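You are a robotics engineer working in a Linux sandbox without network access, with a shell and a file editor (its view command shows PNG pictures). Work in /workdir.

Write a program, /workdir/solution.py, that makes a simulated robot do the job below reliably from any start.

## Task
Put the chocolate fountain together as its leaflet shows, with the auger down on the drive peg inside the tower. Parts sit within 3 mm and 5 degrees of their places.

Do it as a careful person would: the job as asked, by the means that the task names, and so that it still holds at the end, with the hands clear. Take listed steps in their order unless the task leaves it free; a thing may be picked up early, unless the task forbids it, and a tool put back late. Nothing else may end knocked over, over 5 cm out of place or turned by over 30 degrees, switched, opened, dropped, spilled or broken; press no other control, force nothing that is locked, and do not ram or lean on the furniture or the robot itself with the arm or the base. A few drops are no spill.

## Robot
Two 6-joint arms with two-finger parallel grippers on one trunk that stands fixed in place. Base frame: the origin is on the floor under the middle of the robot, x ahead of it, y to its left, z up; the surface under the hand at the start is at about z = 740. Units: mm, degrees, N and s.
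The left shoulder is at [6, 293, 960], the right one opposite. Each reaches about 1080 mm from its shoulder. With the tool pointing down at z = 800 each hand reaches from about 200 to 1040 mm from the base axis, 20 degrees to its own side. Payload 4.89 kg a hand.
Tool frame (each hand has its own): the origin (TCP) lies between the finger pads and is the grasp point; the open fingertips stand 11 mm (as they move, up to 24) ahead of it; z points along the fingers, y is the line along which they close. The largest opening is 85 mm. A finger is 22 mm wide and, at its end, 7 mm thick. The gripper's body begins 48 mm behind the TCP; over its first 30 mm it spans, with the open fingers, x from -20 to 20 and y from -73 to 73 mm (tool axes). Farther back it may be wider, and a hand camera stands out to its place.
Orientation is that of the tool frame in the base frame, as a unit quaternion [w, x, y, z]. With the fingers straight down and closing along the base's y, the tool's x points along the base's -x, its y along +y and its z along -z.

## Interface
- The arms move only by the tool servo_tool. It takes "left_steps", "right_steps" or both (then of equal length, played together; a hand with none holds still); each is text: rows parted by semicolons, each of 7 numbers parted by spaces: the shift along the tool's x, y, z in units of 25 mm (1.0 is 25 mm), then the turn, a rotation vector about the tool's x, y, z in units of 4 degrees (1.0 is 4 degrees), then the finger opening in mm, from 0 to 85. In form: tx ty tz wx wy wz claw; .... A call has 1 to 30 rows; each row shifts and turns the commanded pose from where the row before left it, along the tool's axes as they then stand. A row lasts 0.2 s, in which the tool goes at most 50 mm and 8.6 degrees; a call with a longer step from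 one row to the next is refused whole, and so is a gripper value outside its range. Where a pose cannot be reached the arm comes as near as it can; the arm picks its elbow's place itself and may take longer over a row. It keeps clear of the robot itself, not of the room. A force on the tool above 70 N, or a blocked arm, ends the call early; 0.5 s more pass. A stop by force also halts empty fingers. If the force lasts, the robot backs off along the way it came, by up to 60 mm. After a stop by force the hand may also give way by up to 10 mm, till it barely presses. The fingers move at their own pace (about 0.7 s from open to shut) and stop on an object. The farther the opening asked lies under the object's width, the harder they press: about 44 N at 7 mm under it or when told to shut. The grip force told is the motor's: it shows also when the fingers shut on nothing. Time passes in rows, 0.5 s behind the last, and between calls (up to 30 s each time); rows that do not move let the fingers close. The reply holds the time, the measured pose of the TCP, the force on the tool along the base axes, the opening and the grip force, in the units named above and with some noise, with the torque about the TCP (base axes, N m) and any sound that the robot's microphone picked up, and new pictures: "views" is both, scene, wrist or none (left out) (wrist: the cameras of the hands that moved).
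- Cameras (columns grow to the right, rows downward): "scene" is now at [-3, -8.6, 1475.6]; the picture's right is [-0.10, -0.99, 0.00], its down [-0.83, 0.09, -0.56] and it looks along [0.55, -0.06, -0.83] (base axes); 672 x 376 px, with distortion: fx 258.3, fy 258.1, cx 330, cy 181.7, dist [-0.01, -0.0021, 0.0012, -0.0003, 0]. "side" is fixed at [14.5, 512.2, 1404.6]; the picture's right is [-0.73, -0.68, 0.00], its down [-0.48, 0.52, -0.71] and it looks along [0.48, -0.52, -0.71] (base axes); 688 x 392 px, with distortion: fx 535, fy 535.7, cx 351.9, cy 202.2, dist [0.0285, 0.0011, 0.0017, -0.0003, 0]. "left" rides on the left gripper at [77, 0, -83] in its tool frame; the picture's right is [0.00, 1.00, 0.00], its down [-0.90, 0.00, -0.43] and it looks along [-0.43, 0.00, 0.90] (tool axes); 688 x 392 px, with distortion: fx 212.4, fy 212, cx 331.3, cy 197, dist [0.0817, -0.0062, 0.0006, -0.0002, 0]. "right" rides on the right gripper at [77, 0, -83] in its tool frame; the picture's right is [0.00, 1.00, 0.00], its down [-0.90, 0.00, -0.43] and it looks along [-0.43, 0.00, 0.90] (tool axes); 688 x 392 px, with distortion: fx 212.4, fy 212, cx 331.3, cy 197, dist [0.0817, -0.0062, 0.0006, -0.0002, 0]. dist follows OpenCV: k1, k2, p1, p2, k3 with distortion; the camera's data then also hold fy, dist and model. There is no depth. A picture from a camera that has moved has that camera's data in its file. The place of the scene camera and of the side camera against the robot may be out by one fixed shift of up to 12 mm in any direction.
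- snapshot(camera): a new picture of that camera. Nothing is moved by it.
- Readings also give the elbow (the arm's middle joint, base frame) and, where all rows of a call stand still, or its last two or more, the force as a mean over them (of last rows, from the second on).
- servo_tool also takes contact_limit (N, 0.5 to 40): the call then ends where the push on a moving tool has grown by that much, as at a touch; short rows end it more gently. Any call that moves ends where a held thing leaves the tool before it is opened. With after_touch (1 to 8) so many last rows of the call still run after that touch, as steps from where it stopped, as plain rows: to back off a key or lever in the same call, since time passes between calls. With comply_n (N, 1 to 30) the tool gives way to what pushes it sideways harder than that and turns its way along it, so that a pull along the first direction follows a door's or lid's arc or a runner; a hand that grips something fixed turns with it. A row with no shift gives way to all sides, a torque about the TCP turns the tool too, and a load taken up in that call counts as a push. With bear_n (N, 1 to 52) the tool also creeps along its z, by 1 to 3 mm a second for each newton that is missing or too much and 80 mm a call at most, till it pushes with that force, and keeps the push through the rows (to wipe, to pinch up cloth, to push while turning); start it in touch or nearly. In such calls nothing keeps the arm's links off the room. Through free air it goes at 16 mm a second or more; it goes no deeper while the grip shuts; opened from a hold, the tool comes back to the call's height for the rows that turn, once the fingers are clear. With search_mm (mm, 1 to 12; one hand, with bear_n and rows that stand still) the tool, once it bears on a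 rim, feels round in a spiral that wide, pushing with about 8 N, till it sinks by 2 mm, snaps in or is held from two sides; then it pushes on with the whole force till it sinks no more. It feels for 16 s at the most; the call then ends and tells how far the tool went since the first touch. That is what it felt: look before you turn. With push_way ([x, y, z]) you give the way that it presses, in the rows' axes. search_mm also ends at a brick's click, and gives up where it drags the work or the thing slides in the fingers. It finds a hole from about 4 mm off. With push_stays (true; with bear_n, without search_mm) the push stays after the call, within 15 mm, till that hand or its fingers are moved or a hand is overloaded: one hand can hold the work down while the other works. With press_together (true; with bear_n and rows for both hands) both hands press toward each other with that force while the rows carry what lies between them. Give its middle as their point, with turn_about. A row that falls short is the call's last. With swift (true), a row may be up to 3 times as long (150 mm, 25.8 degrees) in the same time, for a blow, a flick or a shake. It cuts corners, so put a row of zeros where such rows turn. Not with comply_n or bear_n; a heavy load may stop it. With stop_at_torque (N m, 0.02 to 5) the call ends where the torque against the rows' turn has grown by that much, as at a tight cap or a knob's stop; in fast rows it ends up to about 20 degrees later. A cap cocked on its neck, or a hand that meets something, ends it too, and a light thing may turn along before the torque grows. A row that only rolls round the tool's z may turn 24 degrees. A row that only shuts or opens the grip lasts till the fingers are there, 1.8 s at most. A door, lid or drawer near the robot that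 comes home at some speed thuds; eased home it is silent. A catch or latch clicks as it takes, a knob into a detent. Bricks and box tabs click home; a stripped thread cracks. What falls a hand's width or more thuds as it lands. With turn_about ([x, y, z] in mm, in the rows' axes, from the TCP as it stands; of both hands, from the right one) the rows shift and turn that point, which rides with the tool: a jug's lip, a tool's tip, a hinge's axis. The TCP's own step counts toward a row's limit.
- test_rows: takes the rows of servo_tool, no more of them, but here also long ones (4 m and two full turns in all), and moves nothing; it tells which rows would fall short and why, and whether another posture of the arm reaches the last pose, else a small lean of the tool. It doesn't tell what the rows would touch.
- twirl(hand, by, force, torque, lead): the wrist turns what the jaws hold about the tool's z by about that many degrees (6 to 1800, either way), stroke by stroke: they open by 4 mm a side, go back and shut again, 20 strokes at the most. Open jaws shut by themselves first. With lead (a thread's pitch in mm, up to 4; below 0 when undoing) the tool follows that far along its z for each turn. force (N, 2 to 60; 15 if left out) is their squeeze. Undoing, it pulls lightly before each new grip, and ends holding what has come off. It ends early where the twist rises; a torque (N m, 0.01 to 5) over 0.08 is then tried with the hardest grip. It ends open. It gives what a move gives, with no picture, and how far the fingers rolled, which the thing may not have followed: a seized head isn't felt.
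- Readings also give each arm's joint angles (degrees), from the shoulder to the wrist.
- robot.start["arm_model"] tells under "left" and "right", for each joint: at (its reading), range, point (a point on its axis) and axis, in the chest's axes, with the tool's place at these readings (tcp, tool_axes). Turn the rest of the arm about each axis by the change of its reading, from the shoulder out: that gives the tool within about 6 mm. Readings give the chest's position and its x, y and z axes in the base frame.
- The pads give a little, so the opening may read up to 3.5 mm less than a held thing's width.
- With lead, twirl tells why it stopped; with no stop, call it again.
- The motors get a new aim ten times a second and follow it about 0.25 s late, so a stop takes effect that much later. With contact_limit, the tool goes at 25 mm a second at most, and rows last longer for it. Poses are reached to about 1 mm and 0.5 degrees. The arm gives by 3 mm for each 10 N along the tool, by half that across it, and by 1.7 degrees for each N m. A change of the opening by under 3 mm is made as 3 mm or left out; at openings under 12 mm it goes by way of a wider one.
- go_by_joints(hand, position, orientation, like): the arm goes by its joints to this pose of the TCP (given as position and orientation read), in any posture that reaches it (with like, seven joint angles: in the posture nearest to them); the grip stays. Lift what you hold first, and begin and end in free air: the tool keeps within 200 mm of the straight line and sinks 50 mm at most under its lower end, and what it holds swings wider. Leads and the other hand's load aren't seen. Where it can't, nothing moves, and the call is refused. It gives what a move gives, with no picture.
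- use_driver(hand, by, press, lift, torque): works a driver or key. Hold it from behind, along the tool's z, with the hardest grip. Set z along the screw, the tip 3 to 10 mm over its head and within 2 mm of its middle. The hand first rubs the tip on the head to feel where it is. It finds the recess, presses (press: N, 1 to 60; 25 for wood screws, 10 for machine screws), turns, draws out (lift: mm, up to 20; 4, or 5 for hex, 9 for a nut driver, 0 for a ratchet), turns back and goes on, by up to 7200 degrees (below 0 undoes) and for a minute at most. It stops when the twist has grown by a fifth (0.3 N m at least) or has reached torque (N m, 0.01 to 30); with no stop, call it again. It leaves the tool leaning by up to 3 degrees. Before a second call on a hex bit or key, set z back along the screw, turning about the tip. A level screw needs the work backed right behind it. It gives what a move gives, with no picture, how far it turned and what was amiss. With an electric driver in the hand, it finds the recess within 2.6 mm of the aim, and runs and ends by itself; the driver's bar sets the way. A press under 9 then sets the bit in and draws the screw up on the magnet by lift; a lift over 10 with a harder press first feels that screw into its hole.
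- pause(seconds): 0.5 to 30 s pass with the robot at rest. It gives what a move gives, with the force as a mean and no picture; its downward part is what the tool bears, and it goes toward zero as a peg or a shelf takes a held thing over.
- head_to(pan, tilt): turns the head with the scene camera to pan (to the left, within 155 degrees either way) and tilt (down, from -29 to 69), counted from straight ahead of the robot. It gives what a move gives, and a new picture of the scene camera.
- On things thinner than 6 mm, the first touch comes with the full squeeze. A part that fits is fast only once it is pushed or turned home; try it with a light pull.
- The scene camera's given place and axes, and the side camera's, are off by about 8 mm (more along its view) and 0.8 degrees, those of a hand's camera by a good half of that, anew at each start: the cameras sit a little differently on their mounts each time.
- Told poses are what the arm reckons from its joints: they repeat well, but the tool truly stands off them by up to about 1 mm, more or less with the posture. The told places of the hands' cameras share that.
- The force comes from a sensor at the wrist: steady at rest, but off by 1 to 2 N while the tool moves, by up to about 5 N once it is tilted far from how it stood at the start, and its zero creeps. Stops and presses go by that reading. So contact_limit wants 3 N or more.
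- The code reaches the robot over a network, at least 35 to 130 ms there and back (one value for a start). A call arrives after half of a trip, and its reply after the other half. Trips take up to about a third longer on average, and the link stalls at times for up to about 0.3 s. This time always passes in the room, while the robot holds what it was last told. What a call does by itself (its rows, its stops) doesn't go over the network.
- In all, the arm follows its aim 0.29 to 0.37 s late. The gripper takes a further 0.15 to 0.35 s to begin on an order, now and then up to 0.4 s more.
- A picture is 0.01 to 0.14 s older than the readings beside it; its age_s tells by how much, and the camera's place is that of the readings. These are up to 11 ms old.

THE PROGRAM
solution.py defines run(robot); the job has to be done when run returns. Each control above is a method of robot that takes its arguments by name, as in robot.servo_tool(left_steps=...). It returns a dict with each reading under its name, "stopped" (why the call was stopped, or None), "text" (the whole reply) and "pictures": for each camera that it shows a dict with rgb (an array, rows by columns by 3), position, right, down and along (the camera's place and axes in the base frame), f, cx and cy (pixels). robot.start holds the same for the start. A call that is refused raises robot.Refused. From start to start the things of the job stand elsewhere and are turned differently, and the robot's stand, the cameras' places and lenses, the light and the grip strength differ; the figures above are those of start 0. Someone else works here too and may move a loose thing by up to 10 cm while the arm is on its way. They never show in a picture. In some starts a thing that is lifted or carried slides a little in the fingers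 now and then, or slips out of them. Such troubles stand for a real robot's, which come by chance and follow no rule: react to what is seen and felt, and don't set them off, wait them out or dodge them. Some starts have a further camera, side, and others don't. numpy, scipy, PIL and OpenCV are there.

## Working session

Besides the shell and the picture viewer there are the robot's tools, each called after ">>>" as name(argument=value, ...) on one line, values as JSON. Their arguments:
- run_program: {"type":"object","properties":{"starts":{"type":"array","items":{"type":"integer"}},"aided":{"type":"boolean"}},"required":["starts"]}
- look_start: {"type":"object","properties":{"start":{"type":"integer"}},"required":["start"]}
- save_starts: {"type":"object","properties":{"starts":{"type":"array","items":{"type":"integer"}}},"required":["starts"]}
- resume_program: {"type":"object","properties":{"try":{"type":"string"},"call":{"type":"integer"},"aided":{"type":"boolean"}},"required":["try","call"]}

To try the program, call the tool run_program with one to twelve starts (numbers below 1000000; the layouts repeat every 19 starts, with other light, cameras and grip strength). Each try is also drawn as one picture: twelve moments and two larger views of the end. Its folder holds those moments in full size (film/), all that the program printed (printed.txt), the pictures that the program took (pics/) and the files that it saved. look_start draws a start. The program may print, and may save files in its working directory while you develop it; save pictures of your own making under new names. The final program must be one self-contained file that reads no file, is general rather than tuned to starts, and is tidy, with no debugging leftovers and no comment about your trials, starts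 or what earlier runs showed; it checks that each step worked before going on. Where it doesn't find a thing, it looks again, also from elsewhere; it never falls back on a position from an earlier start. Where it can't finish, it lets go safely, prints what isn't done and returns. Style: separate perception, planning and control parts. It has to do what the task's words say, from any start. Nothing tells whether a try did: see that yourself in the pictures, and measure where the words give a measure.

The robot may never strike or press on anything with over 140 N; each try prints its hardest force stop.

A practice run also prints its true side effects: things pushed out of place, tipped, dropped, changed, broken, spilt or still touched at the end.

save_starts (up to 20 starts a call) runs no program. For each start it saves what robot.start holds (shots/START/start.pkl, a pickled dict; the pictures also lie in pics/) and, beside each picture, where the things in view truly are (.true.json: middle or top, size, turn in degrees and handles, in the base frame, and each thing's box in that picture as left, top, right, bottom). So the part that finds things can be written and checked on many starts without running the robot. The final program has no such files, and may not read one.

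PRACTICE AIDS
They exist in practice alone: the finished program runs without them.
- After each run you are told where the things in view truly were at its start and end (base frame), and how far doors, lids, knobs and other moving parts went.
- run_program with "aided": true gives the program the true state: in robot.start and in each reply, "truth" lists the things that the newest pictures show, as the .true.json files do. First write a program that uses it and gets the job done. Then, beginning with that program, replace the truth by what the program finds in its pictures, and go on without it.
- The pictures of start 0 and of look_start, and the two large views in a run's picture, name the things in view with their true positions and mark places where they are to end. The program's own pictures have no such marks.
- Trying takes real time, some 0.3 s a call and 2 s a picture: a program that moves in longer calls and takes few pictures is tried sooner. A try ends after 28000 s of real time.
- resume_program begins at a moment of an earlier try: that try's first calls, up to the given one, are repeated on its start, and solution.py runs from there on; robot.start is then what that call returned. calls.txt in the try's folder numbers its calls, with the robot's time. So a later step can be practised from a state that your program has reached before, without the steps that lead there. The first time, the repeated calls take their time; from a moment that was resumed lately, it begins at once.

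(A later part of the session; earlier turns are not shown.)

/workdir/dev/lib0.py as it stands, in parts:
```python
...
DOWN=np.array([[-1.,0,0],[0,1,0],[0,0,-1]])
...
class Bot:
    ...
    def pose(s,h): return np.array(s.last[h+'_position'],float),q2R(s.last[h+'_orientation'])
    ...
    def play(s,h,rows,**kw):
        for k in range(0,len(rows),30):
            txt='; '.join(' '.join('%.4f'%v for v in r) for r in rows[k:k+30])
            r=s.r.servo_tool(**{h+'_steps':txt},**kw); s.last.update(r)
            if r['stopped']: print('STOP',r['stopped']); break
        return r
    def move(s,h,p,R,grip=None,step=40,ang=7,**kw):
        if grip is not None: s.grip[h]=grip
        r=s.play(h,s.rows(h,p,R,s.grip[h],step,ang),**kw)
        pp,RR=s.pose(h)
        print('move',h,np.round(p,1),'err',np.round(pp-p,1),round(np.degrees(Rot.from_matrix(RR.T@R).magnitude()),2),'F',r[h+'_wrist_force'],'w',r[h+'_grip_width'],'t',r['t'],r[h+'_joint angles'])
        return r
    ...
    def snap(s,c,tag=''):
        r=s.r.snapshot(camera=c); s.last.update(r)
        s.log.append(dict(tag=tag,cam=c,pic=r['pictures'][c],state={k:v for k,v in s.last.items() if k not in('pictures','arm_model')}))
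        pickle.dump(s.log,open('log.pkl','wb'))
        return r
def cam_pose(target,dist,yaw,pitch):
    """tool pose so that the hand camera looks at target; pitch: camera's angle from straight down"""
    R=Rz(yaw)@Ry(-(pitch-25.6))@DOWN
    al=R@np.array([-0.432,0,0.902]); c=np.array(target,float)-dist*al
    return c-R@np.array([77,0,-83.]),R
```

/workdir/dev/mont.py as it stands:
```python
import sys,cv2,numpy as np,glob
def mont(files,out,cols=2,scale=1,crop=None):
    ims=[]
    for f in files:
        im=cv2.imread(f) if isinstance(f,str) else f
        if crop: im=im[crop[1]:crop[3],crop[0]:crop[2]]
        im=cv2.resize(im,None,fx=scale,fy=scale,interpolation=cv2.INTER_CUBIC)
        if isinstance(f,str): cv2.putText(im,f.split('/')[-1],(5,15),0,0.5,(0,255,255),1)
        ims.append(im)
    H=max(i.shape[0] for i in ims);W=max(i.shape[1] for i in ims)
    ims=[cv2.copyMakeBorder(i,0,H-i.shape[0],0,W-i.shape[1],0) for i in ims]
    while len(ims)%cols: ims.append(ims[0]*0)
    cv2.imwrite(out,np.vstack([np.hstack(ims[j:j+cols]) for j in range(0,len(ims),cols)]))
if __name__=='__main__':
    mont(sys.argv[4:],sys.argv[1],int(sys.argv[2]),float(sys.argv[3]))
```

View /tmp/a.png

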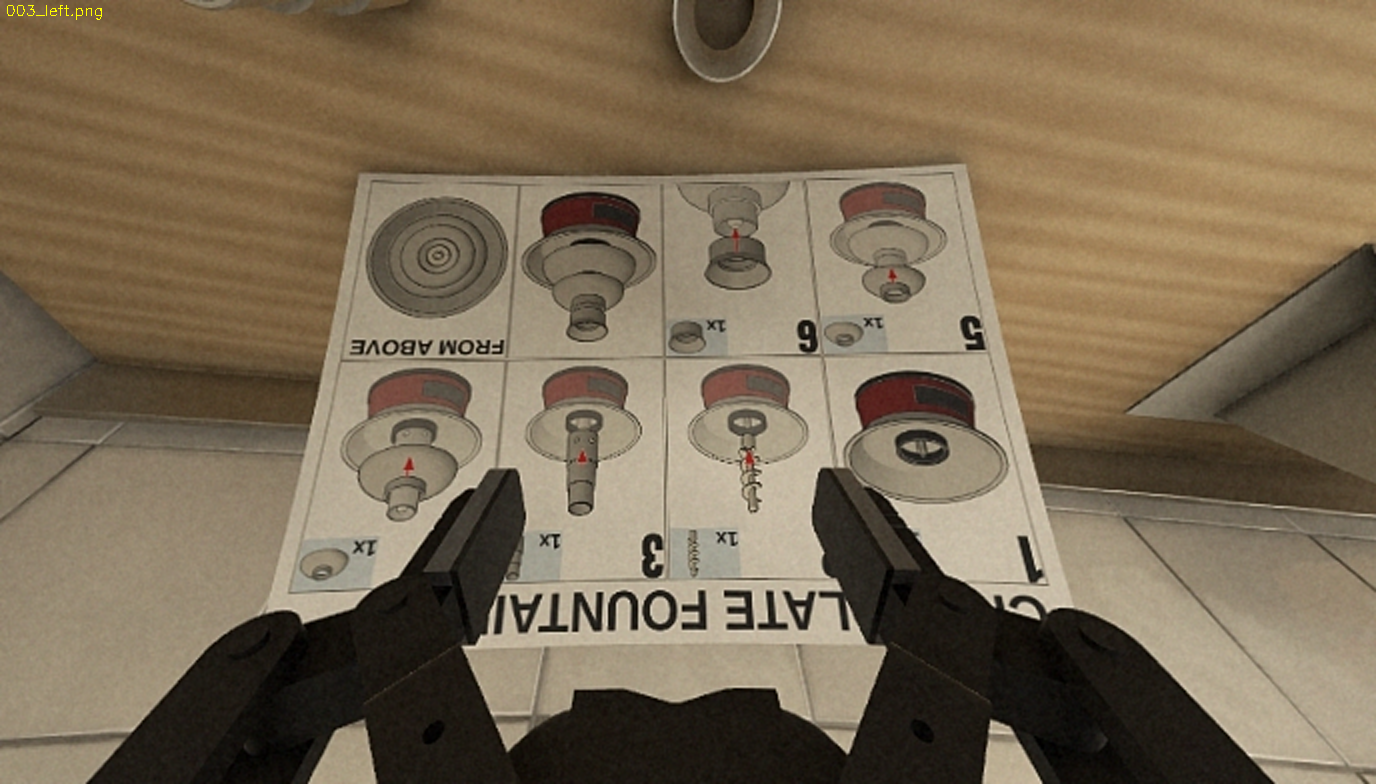

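View /tmp/b.png

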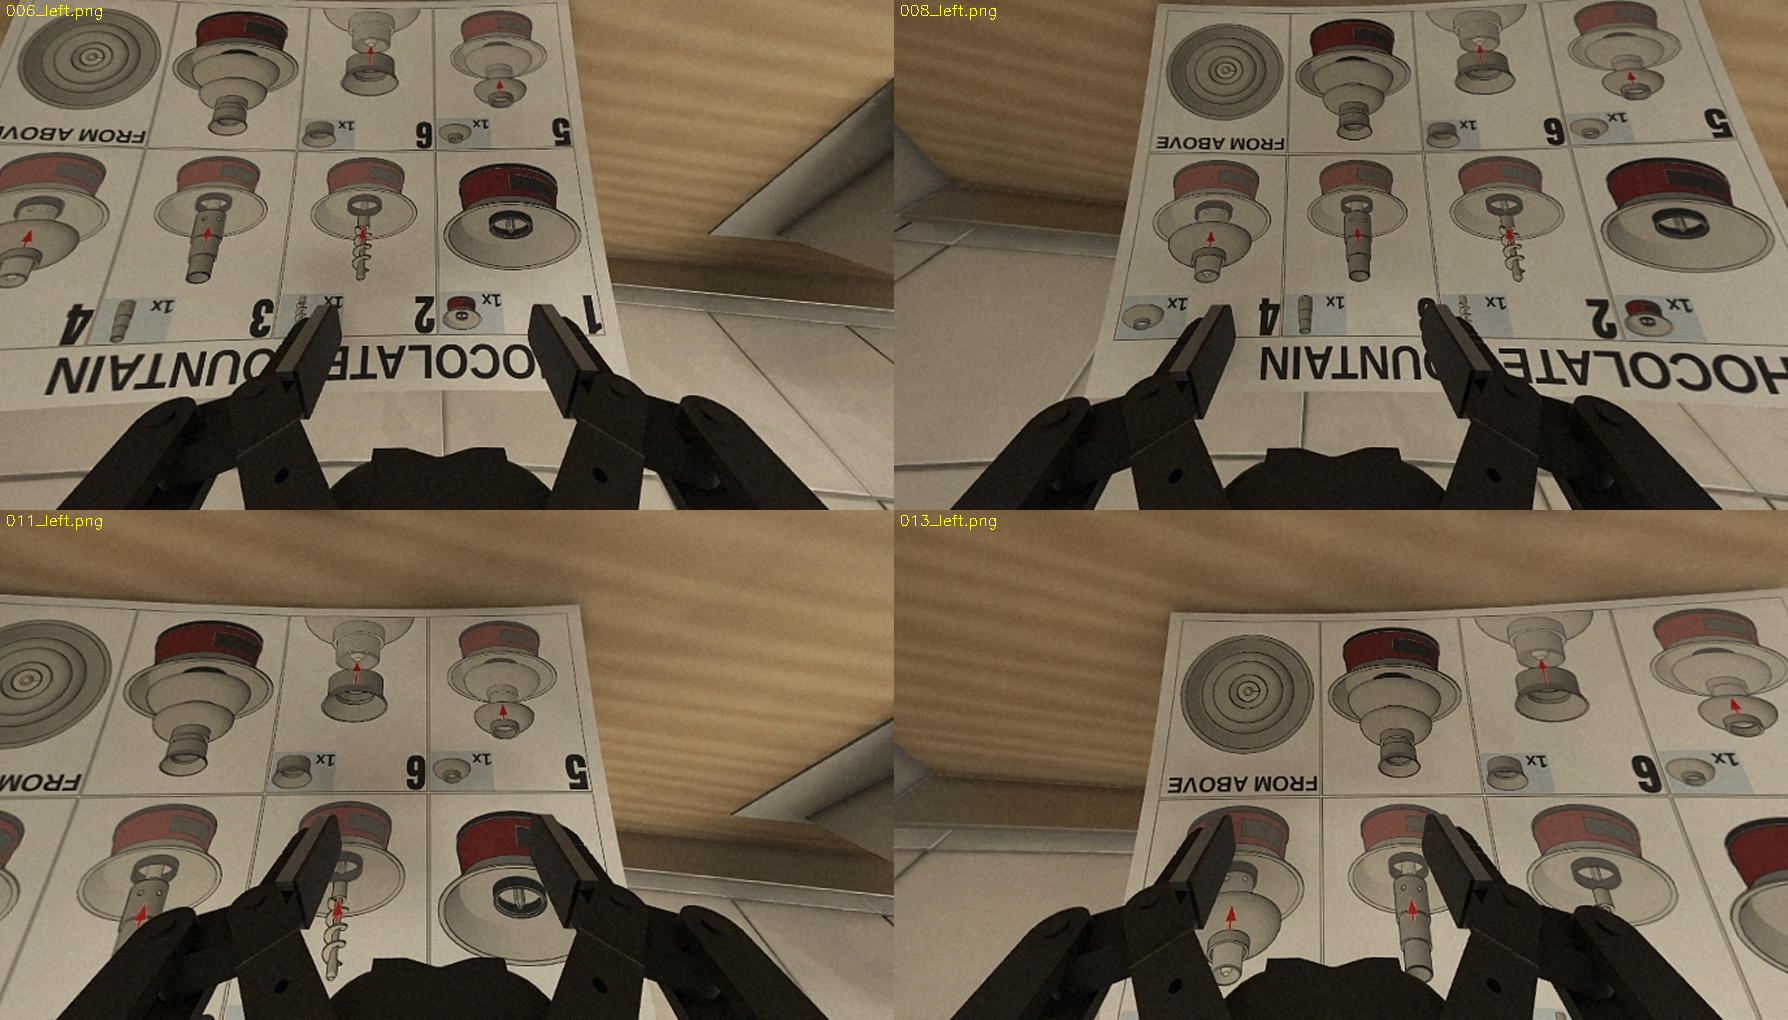

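View /workdir/runs/003_start0/film.png

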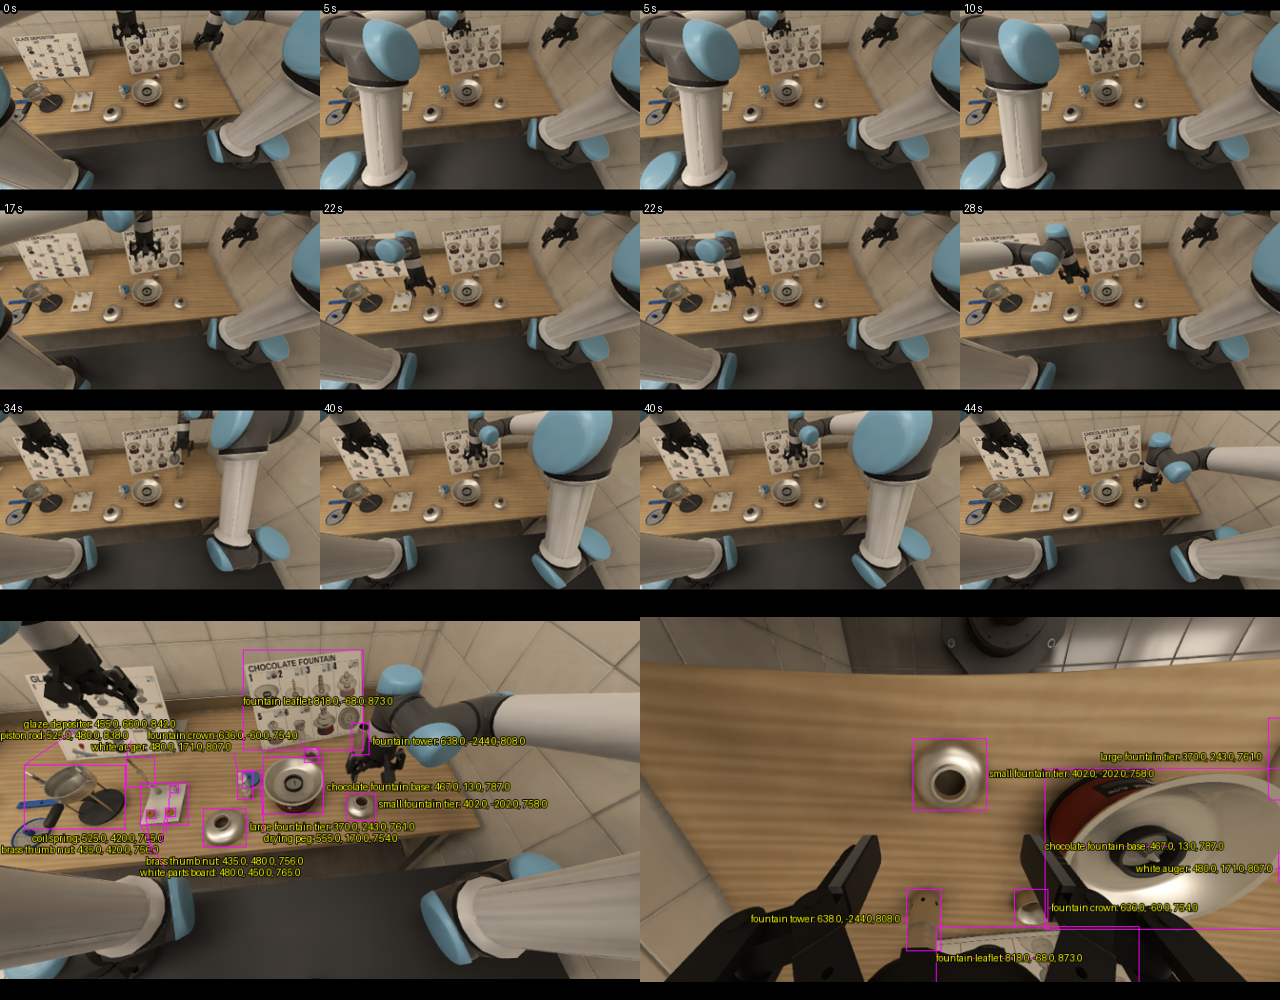

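```bash
cd /workdir/runs/003_start0/pics; python3 ../../../dev/mont.py /tmp/a.png 2 1.3 017_left.png 019_left.png 022_left.png 024_left.png 026_left.png 029_left.png;  python3 ../../../dev/mont.py /tmp/b.png 2 1.3 0[34]*_right.png
python3 -c "
import cv2
im=cv2.imread('008_left.png'); im=cv2.rotate(im,cv2.ROTATE_180)[130:392,0:500]
cv2.imwrite('/tmp/c.png',cv2.resize(im,None,fx=3.2,fy=3.2,interpolation=cv2.INTER_CUBIC))"
```

```text
(no output)
```

View /tmp/a.png

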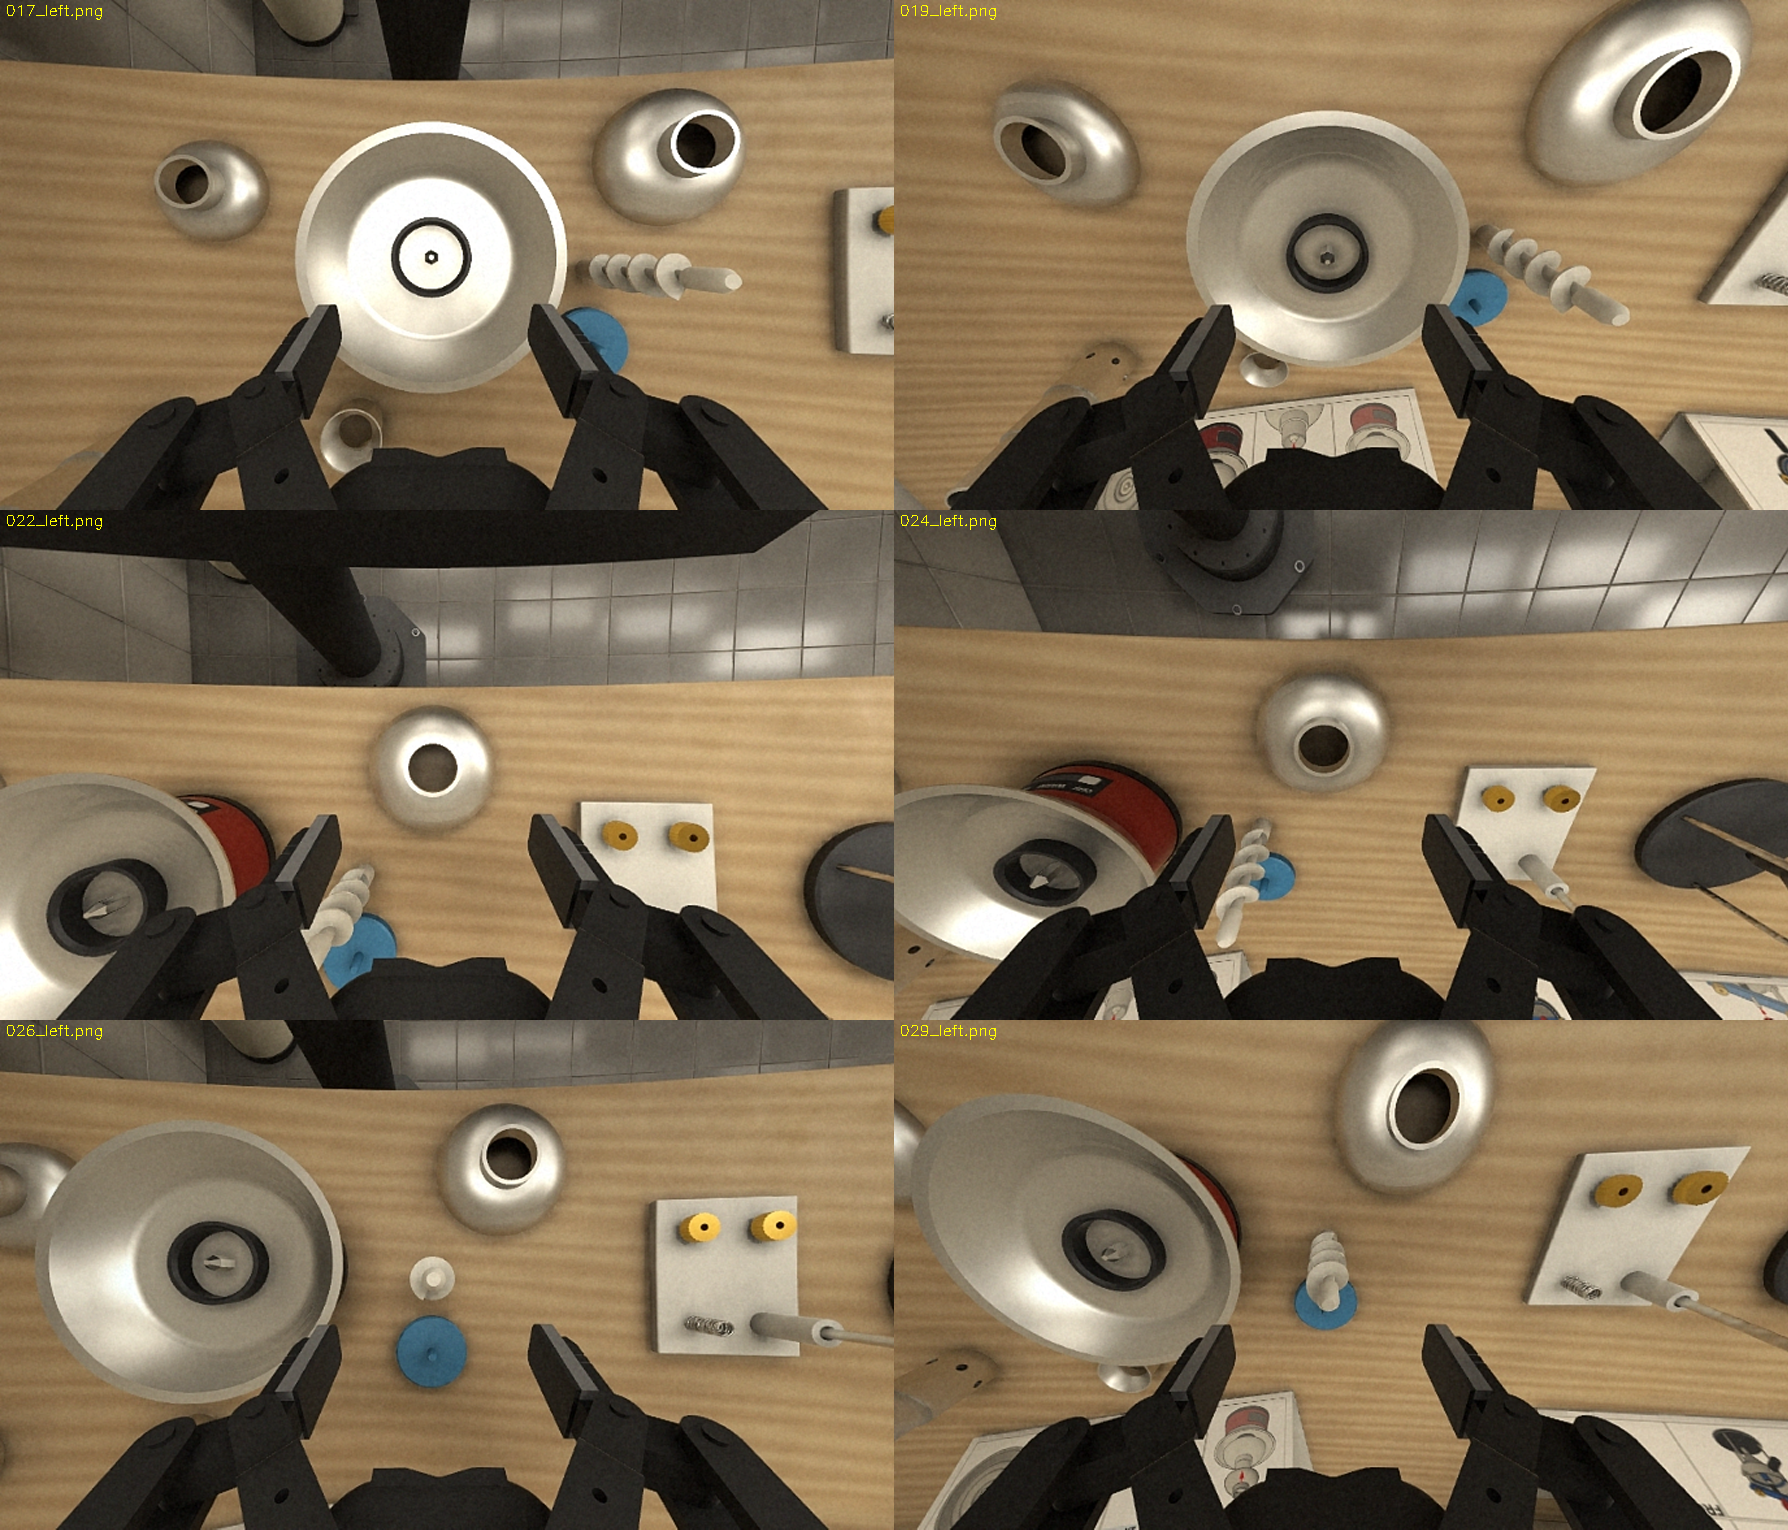

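View /tmp/b.png

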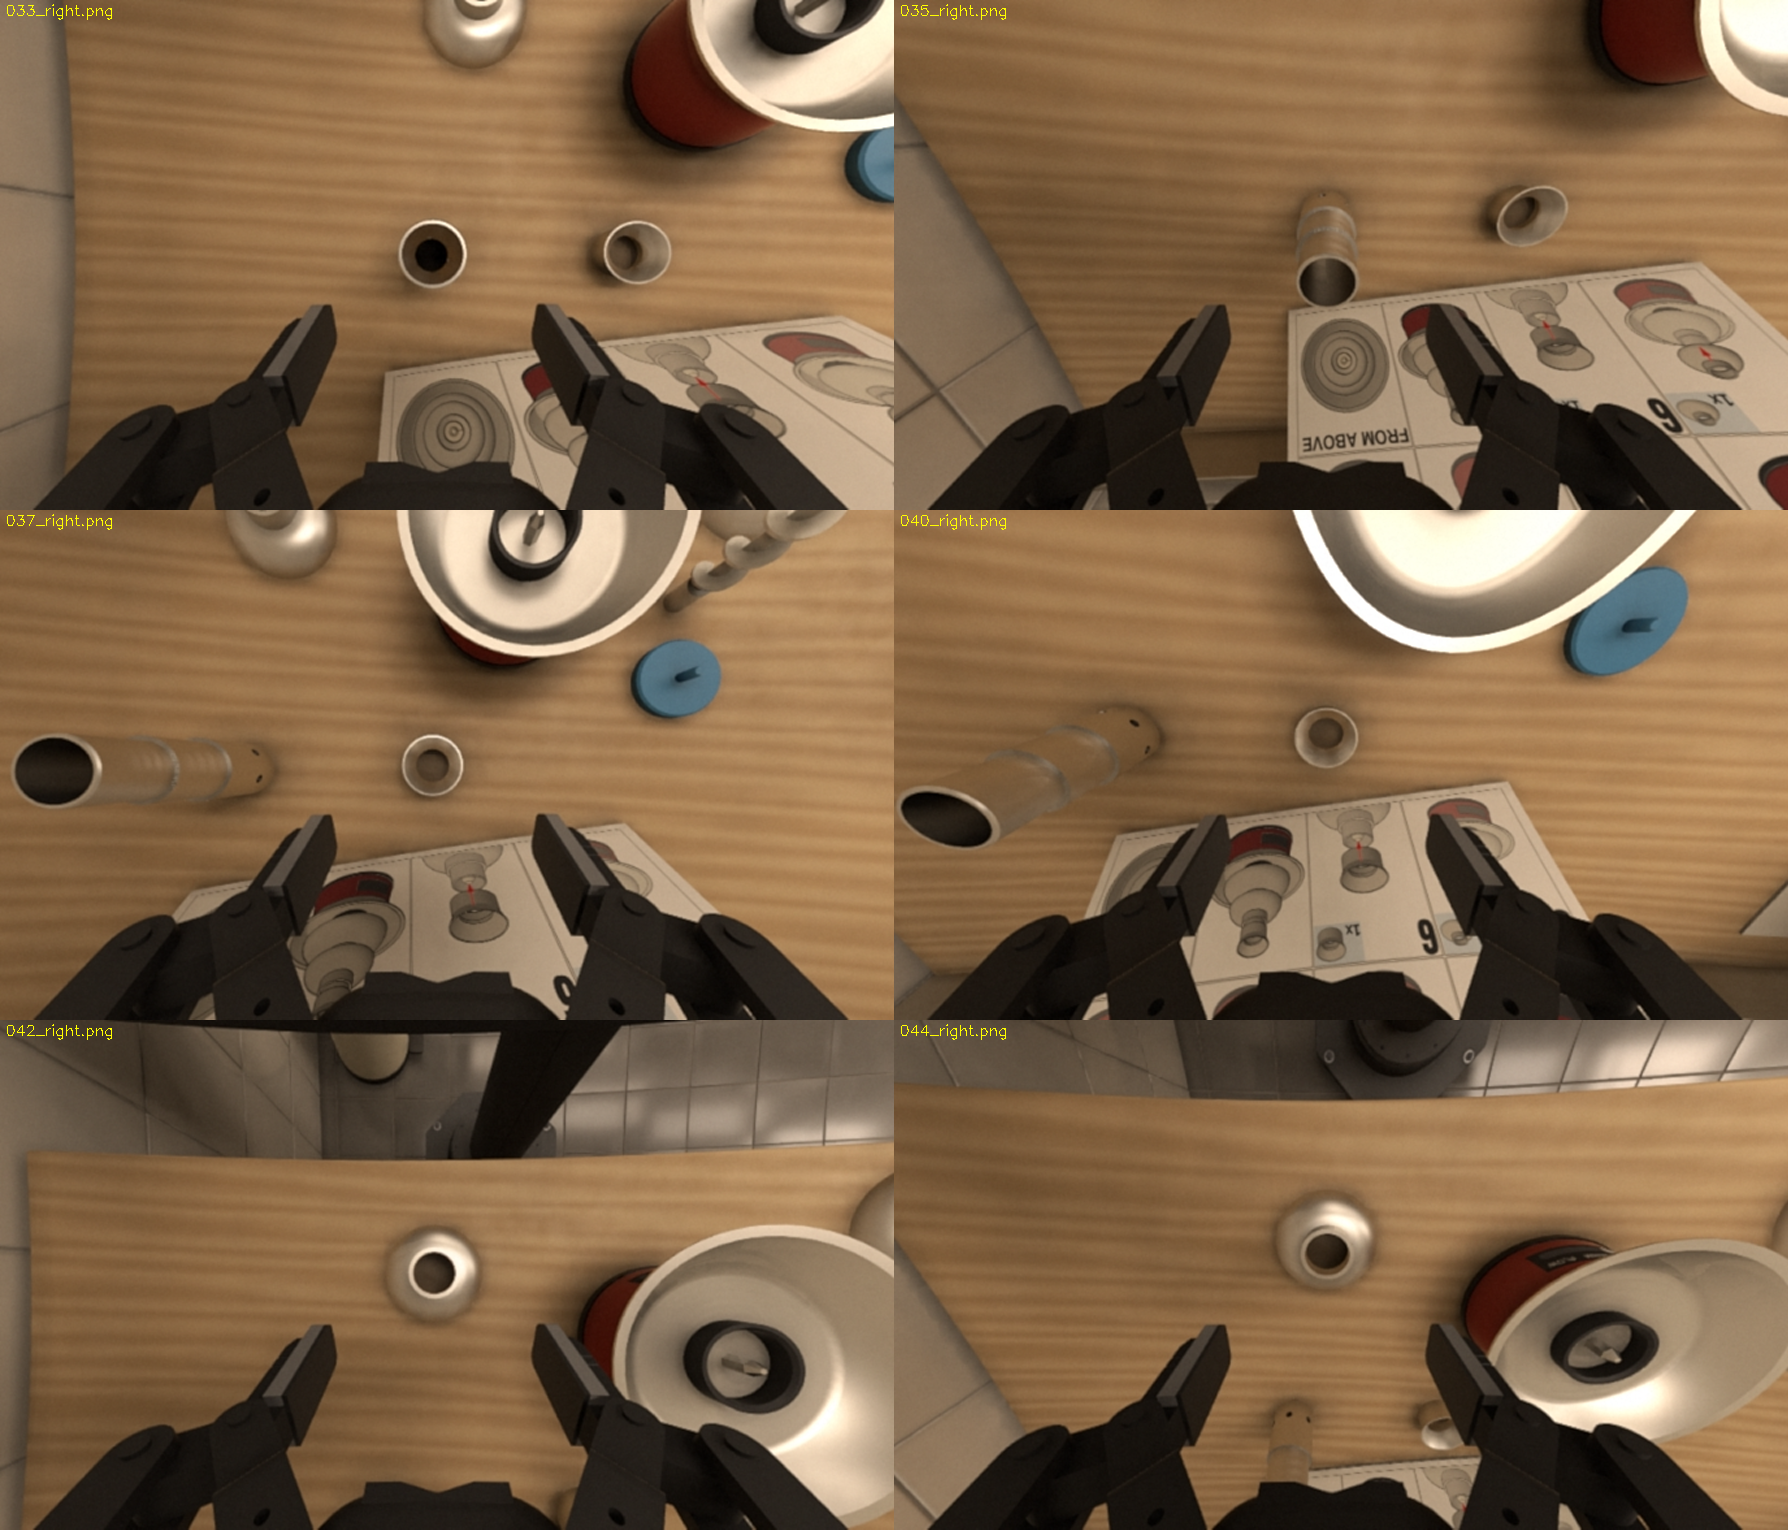

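View /tmp/c.png

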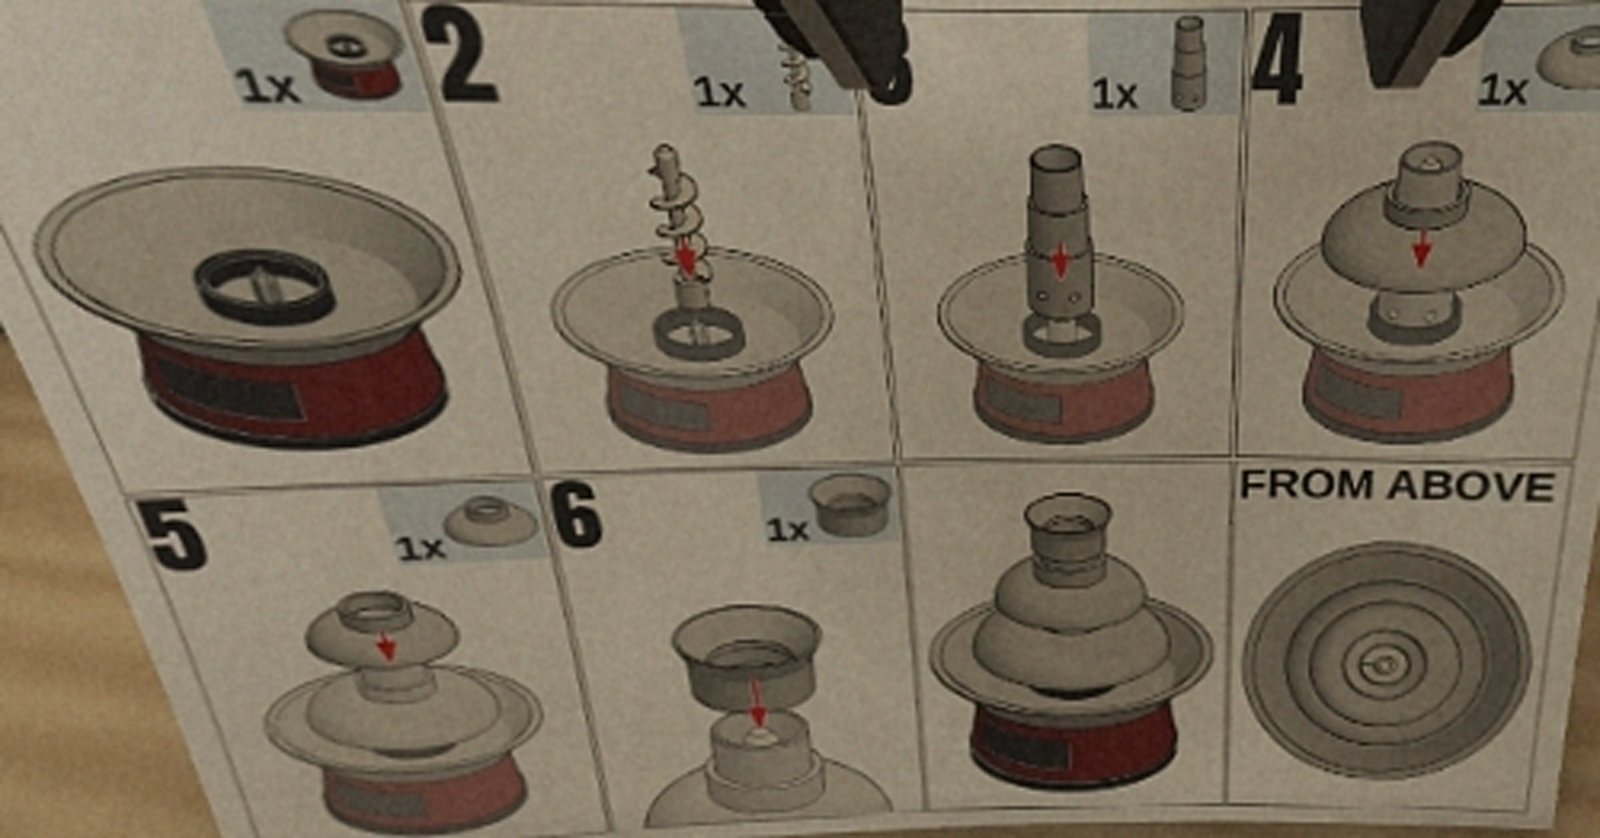

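```bash
cd /workdir; python3 -c "import torch" ; python3 -c "import sklearn"; python3 -c "import matplotlib; print('mpl')"; python3 -c "import numba"; which gcc; python3 --version; cat > dev/e2.py <<'EOF'
def run(robot):
    b=Bot(robot)
    T={t['name']:np.array(t['centre']) for t in robot.start['truth']}
    def look(h,name,z,lst):
        c=T[name]
        for pitch,yaw,d in lst:
            p,R=cam_pose([c[0],c[1],z],d,yaw,pitch)
            b.move(h,[*b.pose(h)[0][:2],max(b.pose(h)[0][2],950)],b.pose(h)[1]) if b.pose(h)[0][2]<940 else None
            b.move(h,[p[0],p[1],max(p[2],950)],R)
            b.move(h,p,R); b.play(h,[[0]*6+[85]]*2); b.snap(h,name)
    look('left','chocolate fountain base',815,[(0,0,200),(25,0,200),(25,60,200),(25,-60,200),(0,90,200),(0,-90,200),(45,0,210),(40,90,230),(10,0,150),(25,0,150)])
    look('left','large fountain tier',770,[(0,0,150),(25,0,150),(50,-45,170)])
    look('left','white auger',810,[(0,0,200),(60,-70,175),(70,-70,160)])
    b.move('left',[*b.pose('left')[0][:2],1000],b.pose('left')[1])
    b.move('left',[500,400,1100],DOWN)
    look('right','chocolate fountain base',815,[(0,0,200),(25,0,200),(25,60,200),(25,-60,200),(0,90,200),(0,-90,200),(45,0,210)])
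    look('right','small fountain tier',770,[(0,0,150),(25,0,150),(50,20,170)])
    look('right','fountain crown',760,[(0,0,150),(25,90,150),(45,90,180)])
    look('right','fountain tower',810,[(0,0,200),(45,0,200),(65,0,180)])
EOF
cat dev/lib0.py dev/e2.py > solution.py
```

```text
Python 3.13.15Traceback (most recent call last):
  File "<string>", line 1, in <module>
    import torch
ModuleNotFoundError: No module named 'torch'
Traceback (most recent call last):
  File "<string>", line 1, in <module>
    import sklearn
ModuleNotFoundError: No module named 'sklearn'
Traceback (most recent call last):
  File "<string>", line 1, in <module>
    import matplotlib; print('mpl')
    ^^^^^^^^^^^^^^^^^
ModuleNotFoundError: No module named 'matplotlib'
Traceback (most recent call last):
  File "<string>", line 1, in <module>
    import numba
ModuleNotFoundError: No module named 'numba'
which: no gcc in (/usr/local/sbin:/usr/local/bin:/usr/sbin:/usr/bin:/sbin:/bin)
```

>>> run_program(starts=[0], aided=true)

```text
start 0: the program ran to its end; ended at 211 s after 160 calls; force stops 0; side effects: none; picture: runs/004_start0/film.png
truly, at the start (base frame, mm): chocolate fountain base middle [467.0, 13.0, 787.0], turned -88.0 degrees; white auger middle [480.0, 171.0, 807.0], turned 154.0 degrees; fountain tower middle [638.0, -244.0, 808.0], turned 98.0 degrees; large fountain tier middle [370.0, 243.0, 761.0], turned 88.0 degrees; small fountain tier middle [402.0, -202.0, 758.0], turned 148.0 degrees; fountain crown middle [636.0, -60.0, 754.0], turned 25.0 degrees; drying peg middle [555.0, 170.0, 754.0], turned -90.0 degrees; fountain leaflet middle [818.0, -68.0, 873.0], turned -82.0 degrees
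truly, at the end (base frame, mm): chocolate fountain base middle [467.0, 13.0, 787.0], turned -88.0 degrees; white auger middle [480.0, 171.0, 807.0], turned 154.0 degrees; fountain tower middle [638.0, -244.0, 808.0], turned 98.0 degrees; large fountain tier middle [370.0, 243.0, 761.0], turned 88.0 degrees; small fountain tier middle [402.0, -202.0, 758.0], turned 148.0 degrees; fountain crown middle [636.0, -60.0, 754.0], turned 25.0 degrees; piston rod middle [525.0, 480.0, 838.0], turned -90.0 degrees; fountain leaflet middle [818.0, -68.0, 873.0], turned -82.0 degrees; coil spring middle [525.0, 420.0, 765.0], turned -90.0 degrees; brass thumb nut middle [435.0, 420.0, 756.0], turned 90.0 degrees; brass thumb nut middle [435.0, 480.0, 756.0], turned 90.0 degrees; white parts board middle [480.0, 450.0, 765.0], turned -90.0 degrees; glaze depositor middle [455.0, 660.0, 842.0], turned -90.0 degrees; drying peg middle [555.0, 170.0, 754.0], turned -90.0 degrees
16 F [0.0, -0.1, 1.5] w 85.2 t 172.5 [9.9, 3.5, 0.0, 156.6, 183.9, 85.9, -9.3]
move right [ 377.  -211.2  950. ] err [-0.3 -0.1  0.5] 0.16 F [0.3, -0.8, 0.2] w 85.2 t 175.1 [9.9, -22.9, 0.0, 147.2, 148.3, 85.9, -9.3]
move right [669.6 -60.  950. ] err [-0.8 -0.1 -0.1] 0.24 F [-0.8, 0.7, -0.2] w 85.2 t 177.6 [17.1, 46.4, 0.0, 50.0, 71.8, 82.8, 15.3]
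move right [669.6 -60.  801.9] err [ 1.5  0.3 -0.3] 0.26 F [-1.1, 1.2, 0.3] w 85.2 t 179.1 [17.0, 52.8, 0.0, 60.5, 88.8, 82.6, 15.6]
move right [671.1 -59.8 950. ] err [-0.4 -0.5 -0.2] 0.11 F [-1.2, 1.0, -1.2] w 85.2 t 181.9 [17.0, 46.3, 0.0, 50.1, 72.0, 82.6, 15.7]
move right [636.  -47.3 950. ] err [-0.3  0.5 -0.3] 0.27 F [0.4, 0.0, 0.3] w 85.2 t 185.4 [21.9, 29.3, 0.0, 81.3, 110.3, 90.7, -68.1]
move right [636.  -47.3 812.2] err [-0.1  0.6  0.5] 0.09 F [0.4, 0.1, 0.6] w 85.2 t 186.9 [21.9, 38.2, 0.0, 89.3, 127.5, 90.5, -68.1]
move right [636.  -46.9 950. ] err [0.8 0.2 0.5] 0.11 F [0.5, 1.0, -0.2] w 85.2 t 189.7 [21.8, 29.1, 0.0, 81.6, 110.8, 90.5, -68.1]
move right [636.  -87.1 950. ] err [-0.8 -0.6 -0.1] 0.16 F [-0.9, 0.8, 0.5] w 85.2 t 191.0 [11.3, 23.0, 0.0, 94.2, 121.0, 71.0, -78.1]
move right [636.  -87.1 834.6] err [ 0.2  0.2 -0.8] 0.32 F [-1.0, 0.9, 0.6] w 85.2 t 192.3 [11.3, 32.2, 0.0, 100.1, 135.9, 70.9, -78.1]
move right [636.1 -86.9 950. ] err [ 0.2 -0.4  0.5] 0.11 F [-0.5, 1.0, 0.3] w 85.2 t 194.9 [11.4, 23.1, 0.0, 94.0, 120.8, 71.0, -78.0]
move right [ 671.6 -244.   950. ] err [-1.2  0.2  0. ] 0.42 F [-1.1, 0.9, -0.3] w 85.2 t 198.6 [3.2, 36.3, 0.0, 67.1, 78.0, 88.3, 3.2]
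move right [ 671.6 -244.   901.9] err [ 0.1  0.3 -0.4] 0.52 F [-1.1, 1.0, 0.1] w 85.2 t 199.7 [3.5, 38.8, 0.0, 70.4, 83.4, 88.9, 3.0]
move right [ 671.6 -243.6  950. ] err [-0.1 -1.3  0.3] 0.11 F [-0.6, 1.5, -0.4] w 85.2 t 202.1 [3.4, 36.6, 0.0, 66.6, 77.6, 88.9, 3.0]
move right [ 596.8 -244.   950. ] err [-0.1  0.5 -0.3] 0.33 F [0.5, -0.4, 0.4] w 85.2 t 204.2 [5.1, 8.5, 0.0, 118.5, 146.2, 91.5, 5.1]
move right [ 596.8 -244.   898.7] err [-0.1  0.4  0.7] 0.31 F [0.2, -0.4, 1.0] w 85.2 t 205.3 [5.2, 13.7, 0.0, 121.5, 154.4, 91.5, 5.1]
move right [ 596.8 -243.6  950. ] err [-0.7 -0.1 -0.6] 0.11 F [0.5, -0.5, 0.3] w 85.2 t 207.7 [5.2, 8.5, 0.0, 118.4, 146.0, 91.5, 5.1]
move right [ 587. -244.  950.] err [0.5 0.1 0.5] 0.51 F [0.0, -1.9, 1.0] w 85.2 t 209.0 [6.4, 9.2, 0.0, 131.9, 180.2, 94.3, 4.5]
move right [ 587.  -244.   870.8] err [ 0.1  0.4 -0.3] 0.26 F [-0.2, -1.7, 2.0] w 85.2 t 210.1 [6.2, 21.9, 0.0, 134.9, 196.0, 93.8, 4.7]
```

```bash
cd /workdir; grep -c STOP runs/004_start0/printed.txt; awk '/move/{print}' runs/004_start0/printed.txt | python3 -c "
import sys,re,numpy as np
for l in sys.stdin:
    e=np.array(re.search(r'err \[(.*?)\]',l).group(1).split(),float)
    if np.abs(e).max()>2: print(l,end='')
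"; cat > dev/v1.py <<'EOF'
import pickle,cv2,numpy as np,sys
sys.path.insert(0,'/workdir/dev')
from mont import mont
L=pickle.load(open('runs/004_start0/log.pkl','rb'))
ims=[]
for i,l in enumerate(L):
    im=l['pic']['rgb'][:,:,::-1]
    print(i,l['tag'],l['cam'],l['pic']['position'],l['pic']['along'],l['state'][l['cam']+'_position'])
sel=[6,8,9,10,11,12,14,15,23,25,26,28,29,30,31]
for i in sel:
    im=L[i]['pic']['rgb'][:,:,::-1][107:287,241:421].copy()
    im=cv2.resize(im,None,fx=2,fy=2,interpolation=cv2.INTER_CUBIC); cv2.putText(im,str(i),(5,15),0,0.5,(0,255,255),1); ims.append(im)
mont(ims,'/tmp/a.png',5)
EOF
python3 dev/v1.py
```

```text
0
move left [351.7 261.3 835.5] err [-0.3 -0.8 43. ] 0.45 F [1.0, -0.6, -0.2] w 85.2 t 82.6 [-12.6, -26.4, 0.0, 159.1, 146.3, 69.4, -54.8]
0 chocolate fountain base left [ 467.2   13.9 1015.6] [-0.0045 -0.0015 -1.    ] [501.4, 13.6, 906.7]
1 chocolate fountain base left [381.1  13.1 996.5] [ 0.4282  0.0056 -0.9037] [458.4, 13.5, 912.8]
2 chocolate fountain base left [423.4 -59.2 997.3] [ 0.2125  0.36   -0.9085] [462.4, 6.2, 912.7]
3 chocolate fountain base left [423.8  85.6 997.2] [ 0.2074 -0.3639 -0.908 ] [462.4, 19.9, 912.6]
4 chocolate fountain base left [ 465.6   13.6 1015.7] [ 0.0026 -0.0044 -1.    ] [466.9, 46.5, 907.0]
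5 chocolate fountain base left [ 466.4   13.2 1015.5] [ 1.2e-03 -9.0e-04 -1.0e+00] [467.3, -20.9, 907.1]
6 chocolate fountain base left [317.9  12.9 964.1] [ 0.7091  0.0042 -0.7051] [419.2, 13.2, 911.0]
7 chocolate fountain base left [ 465.8 -134.8  992.2] [ 0.0029  0.6425 -0.7662] [467.0, -39.8, 930.5]
8 chocolate fountain base left [440.1  13.4 963.6] [ 1.680e-01 -4.000e-04 -9.857e-01] [492.2, 13.2, 862.1]
9 chocolate fountain base left [402.8  11.9 950.9] [ 0.4242  0.0057 -0.9055] [480.3, 12.7, 866.9]
10 large fountain tier left [369.5 243.3 921.2] [-0.002   0.0052 -1.    ] [403.7, 243.5, 812.3]
11 large fountain tier left [305.9 243.6 906.1] [ 0.4249  0.0058 -0.9052] [383.0, 244.2, 822.0]
12 large fountain tier left [276.4 334.  922.8] [ 0.544  -0.5407 -0.6417] [351.4, 260.6, 878.4]
13 white auger left [ 478.6  171.8 1011. ] [ 0.0031 -0.0031 -1.    ] [513.2, 171.5, 902.5]
14 white auger left [427.  313.6 897.9] [ 0.2894 -0.8134 -0.5047] [465.3, 209.8, 872.1]
15 white auger left [427.2 311.8 865.6] [ 0.3172 -0.8828 -0.3464] [466.8, 205.4, 859.3]
16 chocolate fountain base right [ 468.5   13.7 1014.1] [-4.e-04 -0.e+00 -1.e+00] [500.6, 14.1, 906.1]
17 chocolate fountain base right [383.4  11.6 995.9] [ 0.4248  0.0053 -0.9053] [458.1, 12.9, 912.4]
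18 chocolate fountain base right [425.9 -60.3 996.4] [ 0.2138  0.3626 -0.9071] [462.8, 5.8, 912.4]
19 chocolate fountain base right [425.6  85.5 996.4] [ 0.2159 -0.3639 -0.9061] [462.6, 20.2, 912.5]
20 chocolate fountain base right [ 468.8   12.5 1014.8] [ 8.0e-04 -2.3e-03 -1.0e+00] [467.6, 46.2, 906.7]
21 chocolate fountain base right [ 467.7   12.3 1014.1] [ 4.4e-03 -2.0e-04 -1.0e+00] [466.8, -21.2, 906.3]
22 chocolate fountain base right [320.   12.7 962.9] [ 0.7064  0.0015 -0.7078] [418.7, 13.1, 910.2]
23 small fountain tier right [ 404.2 -203.1  919.4] [ 3.0e-04  2.7e-03 -1.0e+00] [436.1, -202.4, 811.4]
24 small fountain tier right [ 340.2 -202.8  906.2] [ 0.4228  0.002  -0.9062] [414.8, -202.3, 822.3]
25 small fountain tier right [ 280.5 -247.4  879.6] [ 0.7187  0.26   -0.645 ] [377.0, -211.2, 835.6]
26 fountain crown right [638.5 -60.2 909.8] [ 0.002   0.0025 -1.    ] [671.1, -59.8, 801.8]
27 fountain crown right [ 637.  -123.7  895.9] [ 0.0057  0.4242 -0.9056] [636.0, -46.9, 812.3]
28 fountain crown right [ 638.  -187.6  887. ] [-0.0014  0.7063 -0.708 ] [636.1, -86.9, 834.0]
29 fountain tower right [ 639.7 -243.8 1009.7] [-0.001  -0.0042 -1.    ] [671.6, -243.6, 901.6]
30 fountain tower right [ 498.6 -243.7  952.4] [ 7.050e-01  5.000e-04 -7.092e-01] [596.8, -243.6, 899.5]
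31 fountain tower right [ 476.6 -244.5  886. ] [ 0.9057  0.0026 -0.4238] [587.3, -243.7, 870.4]
```

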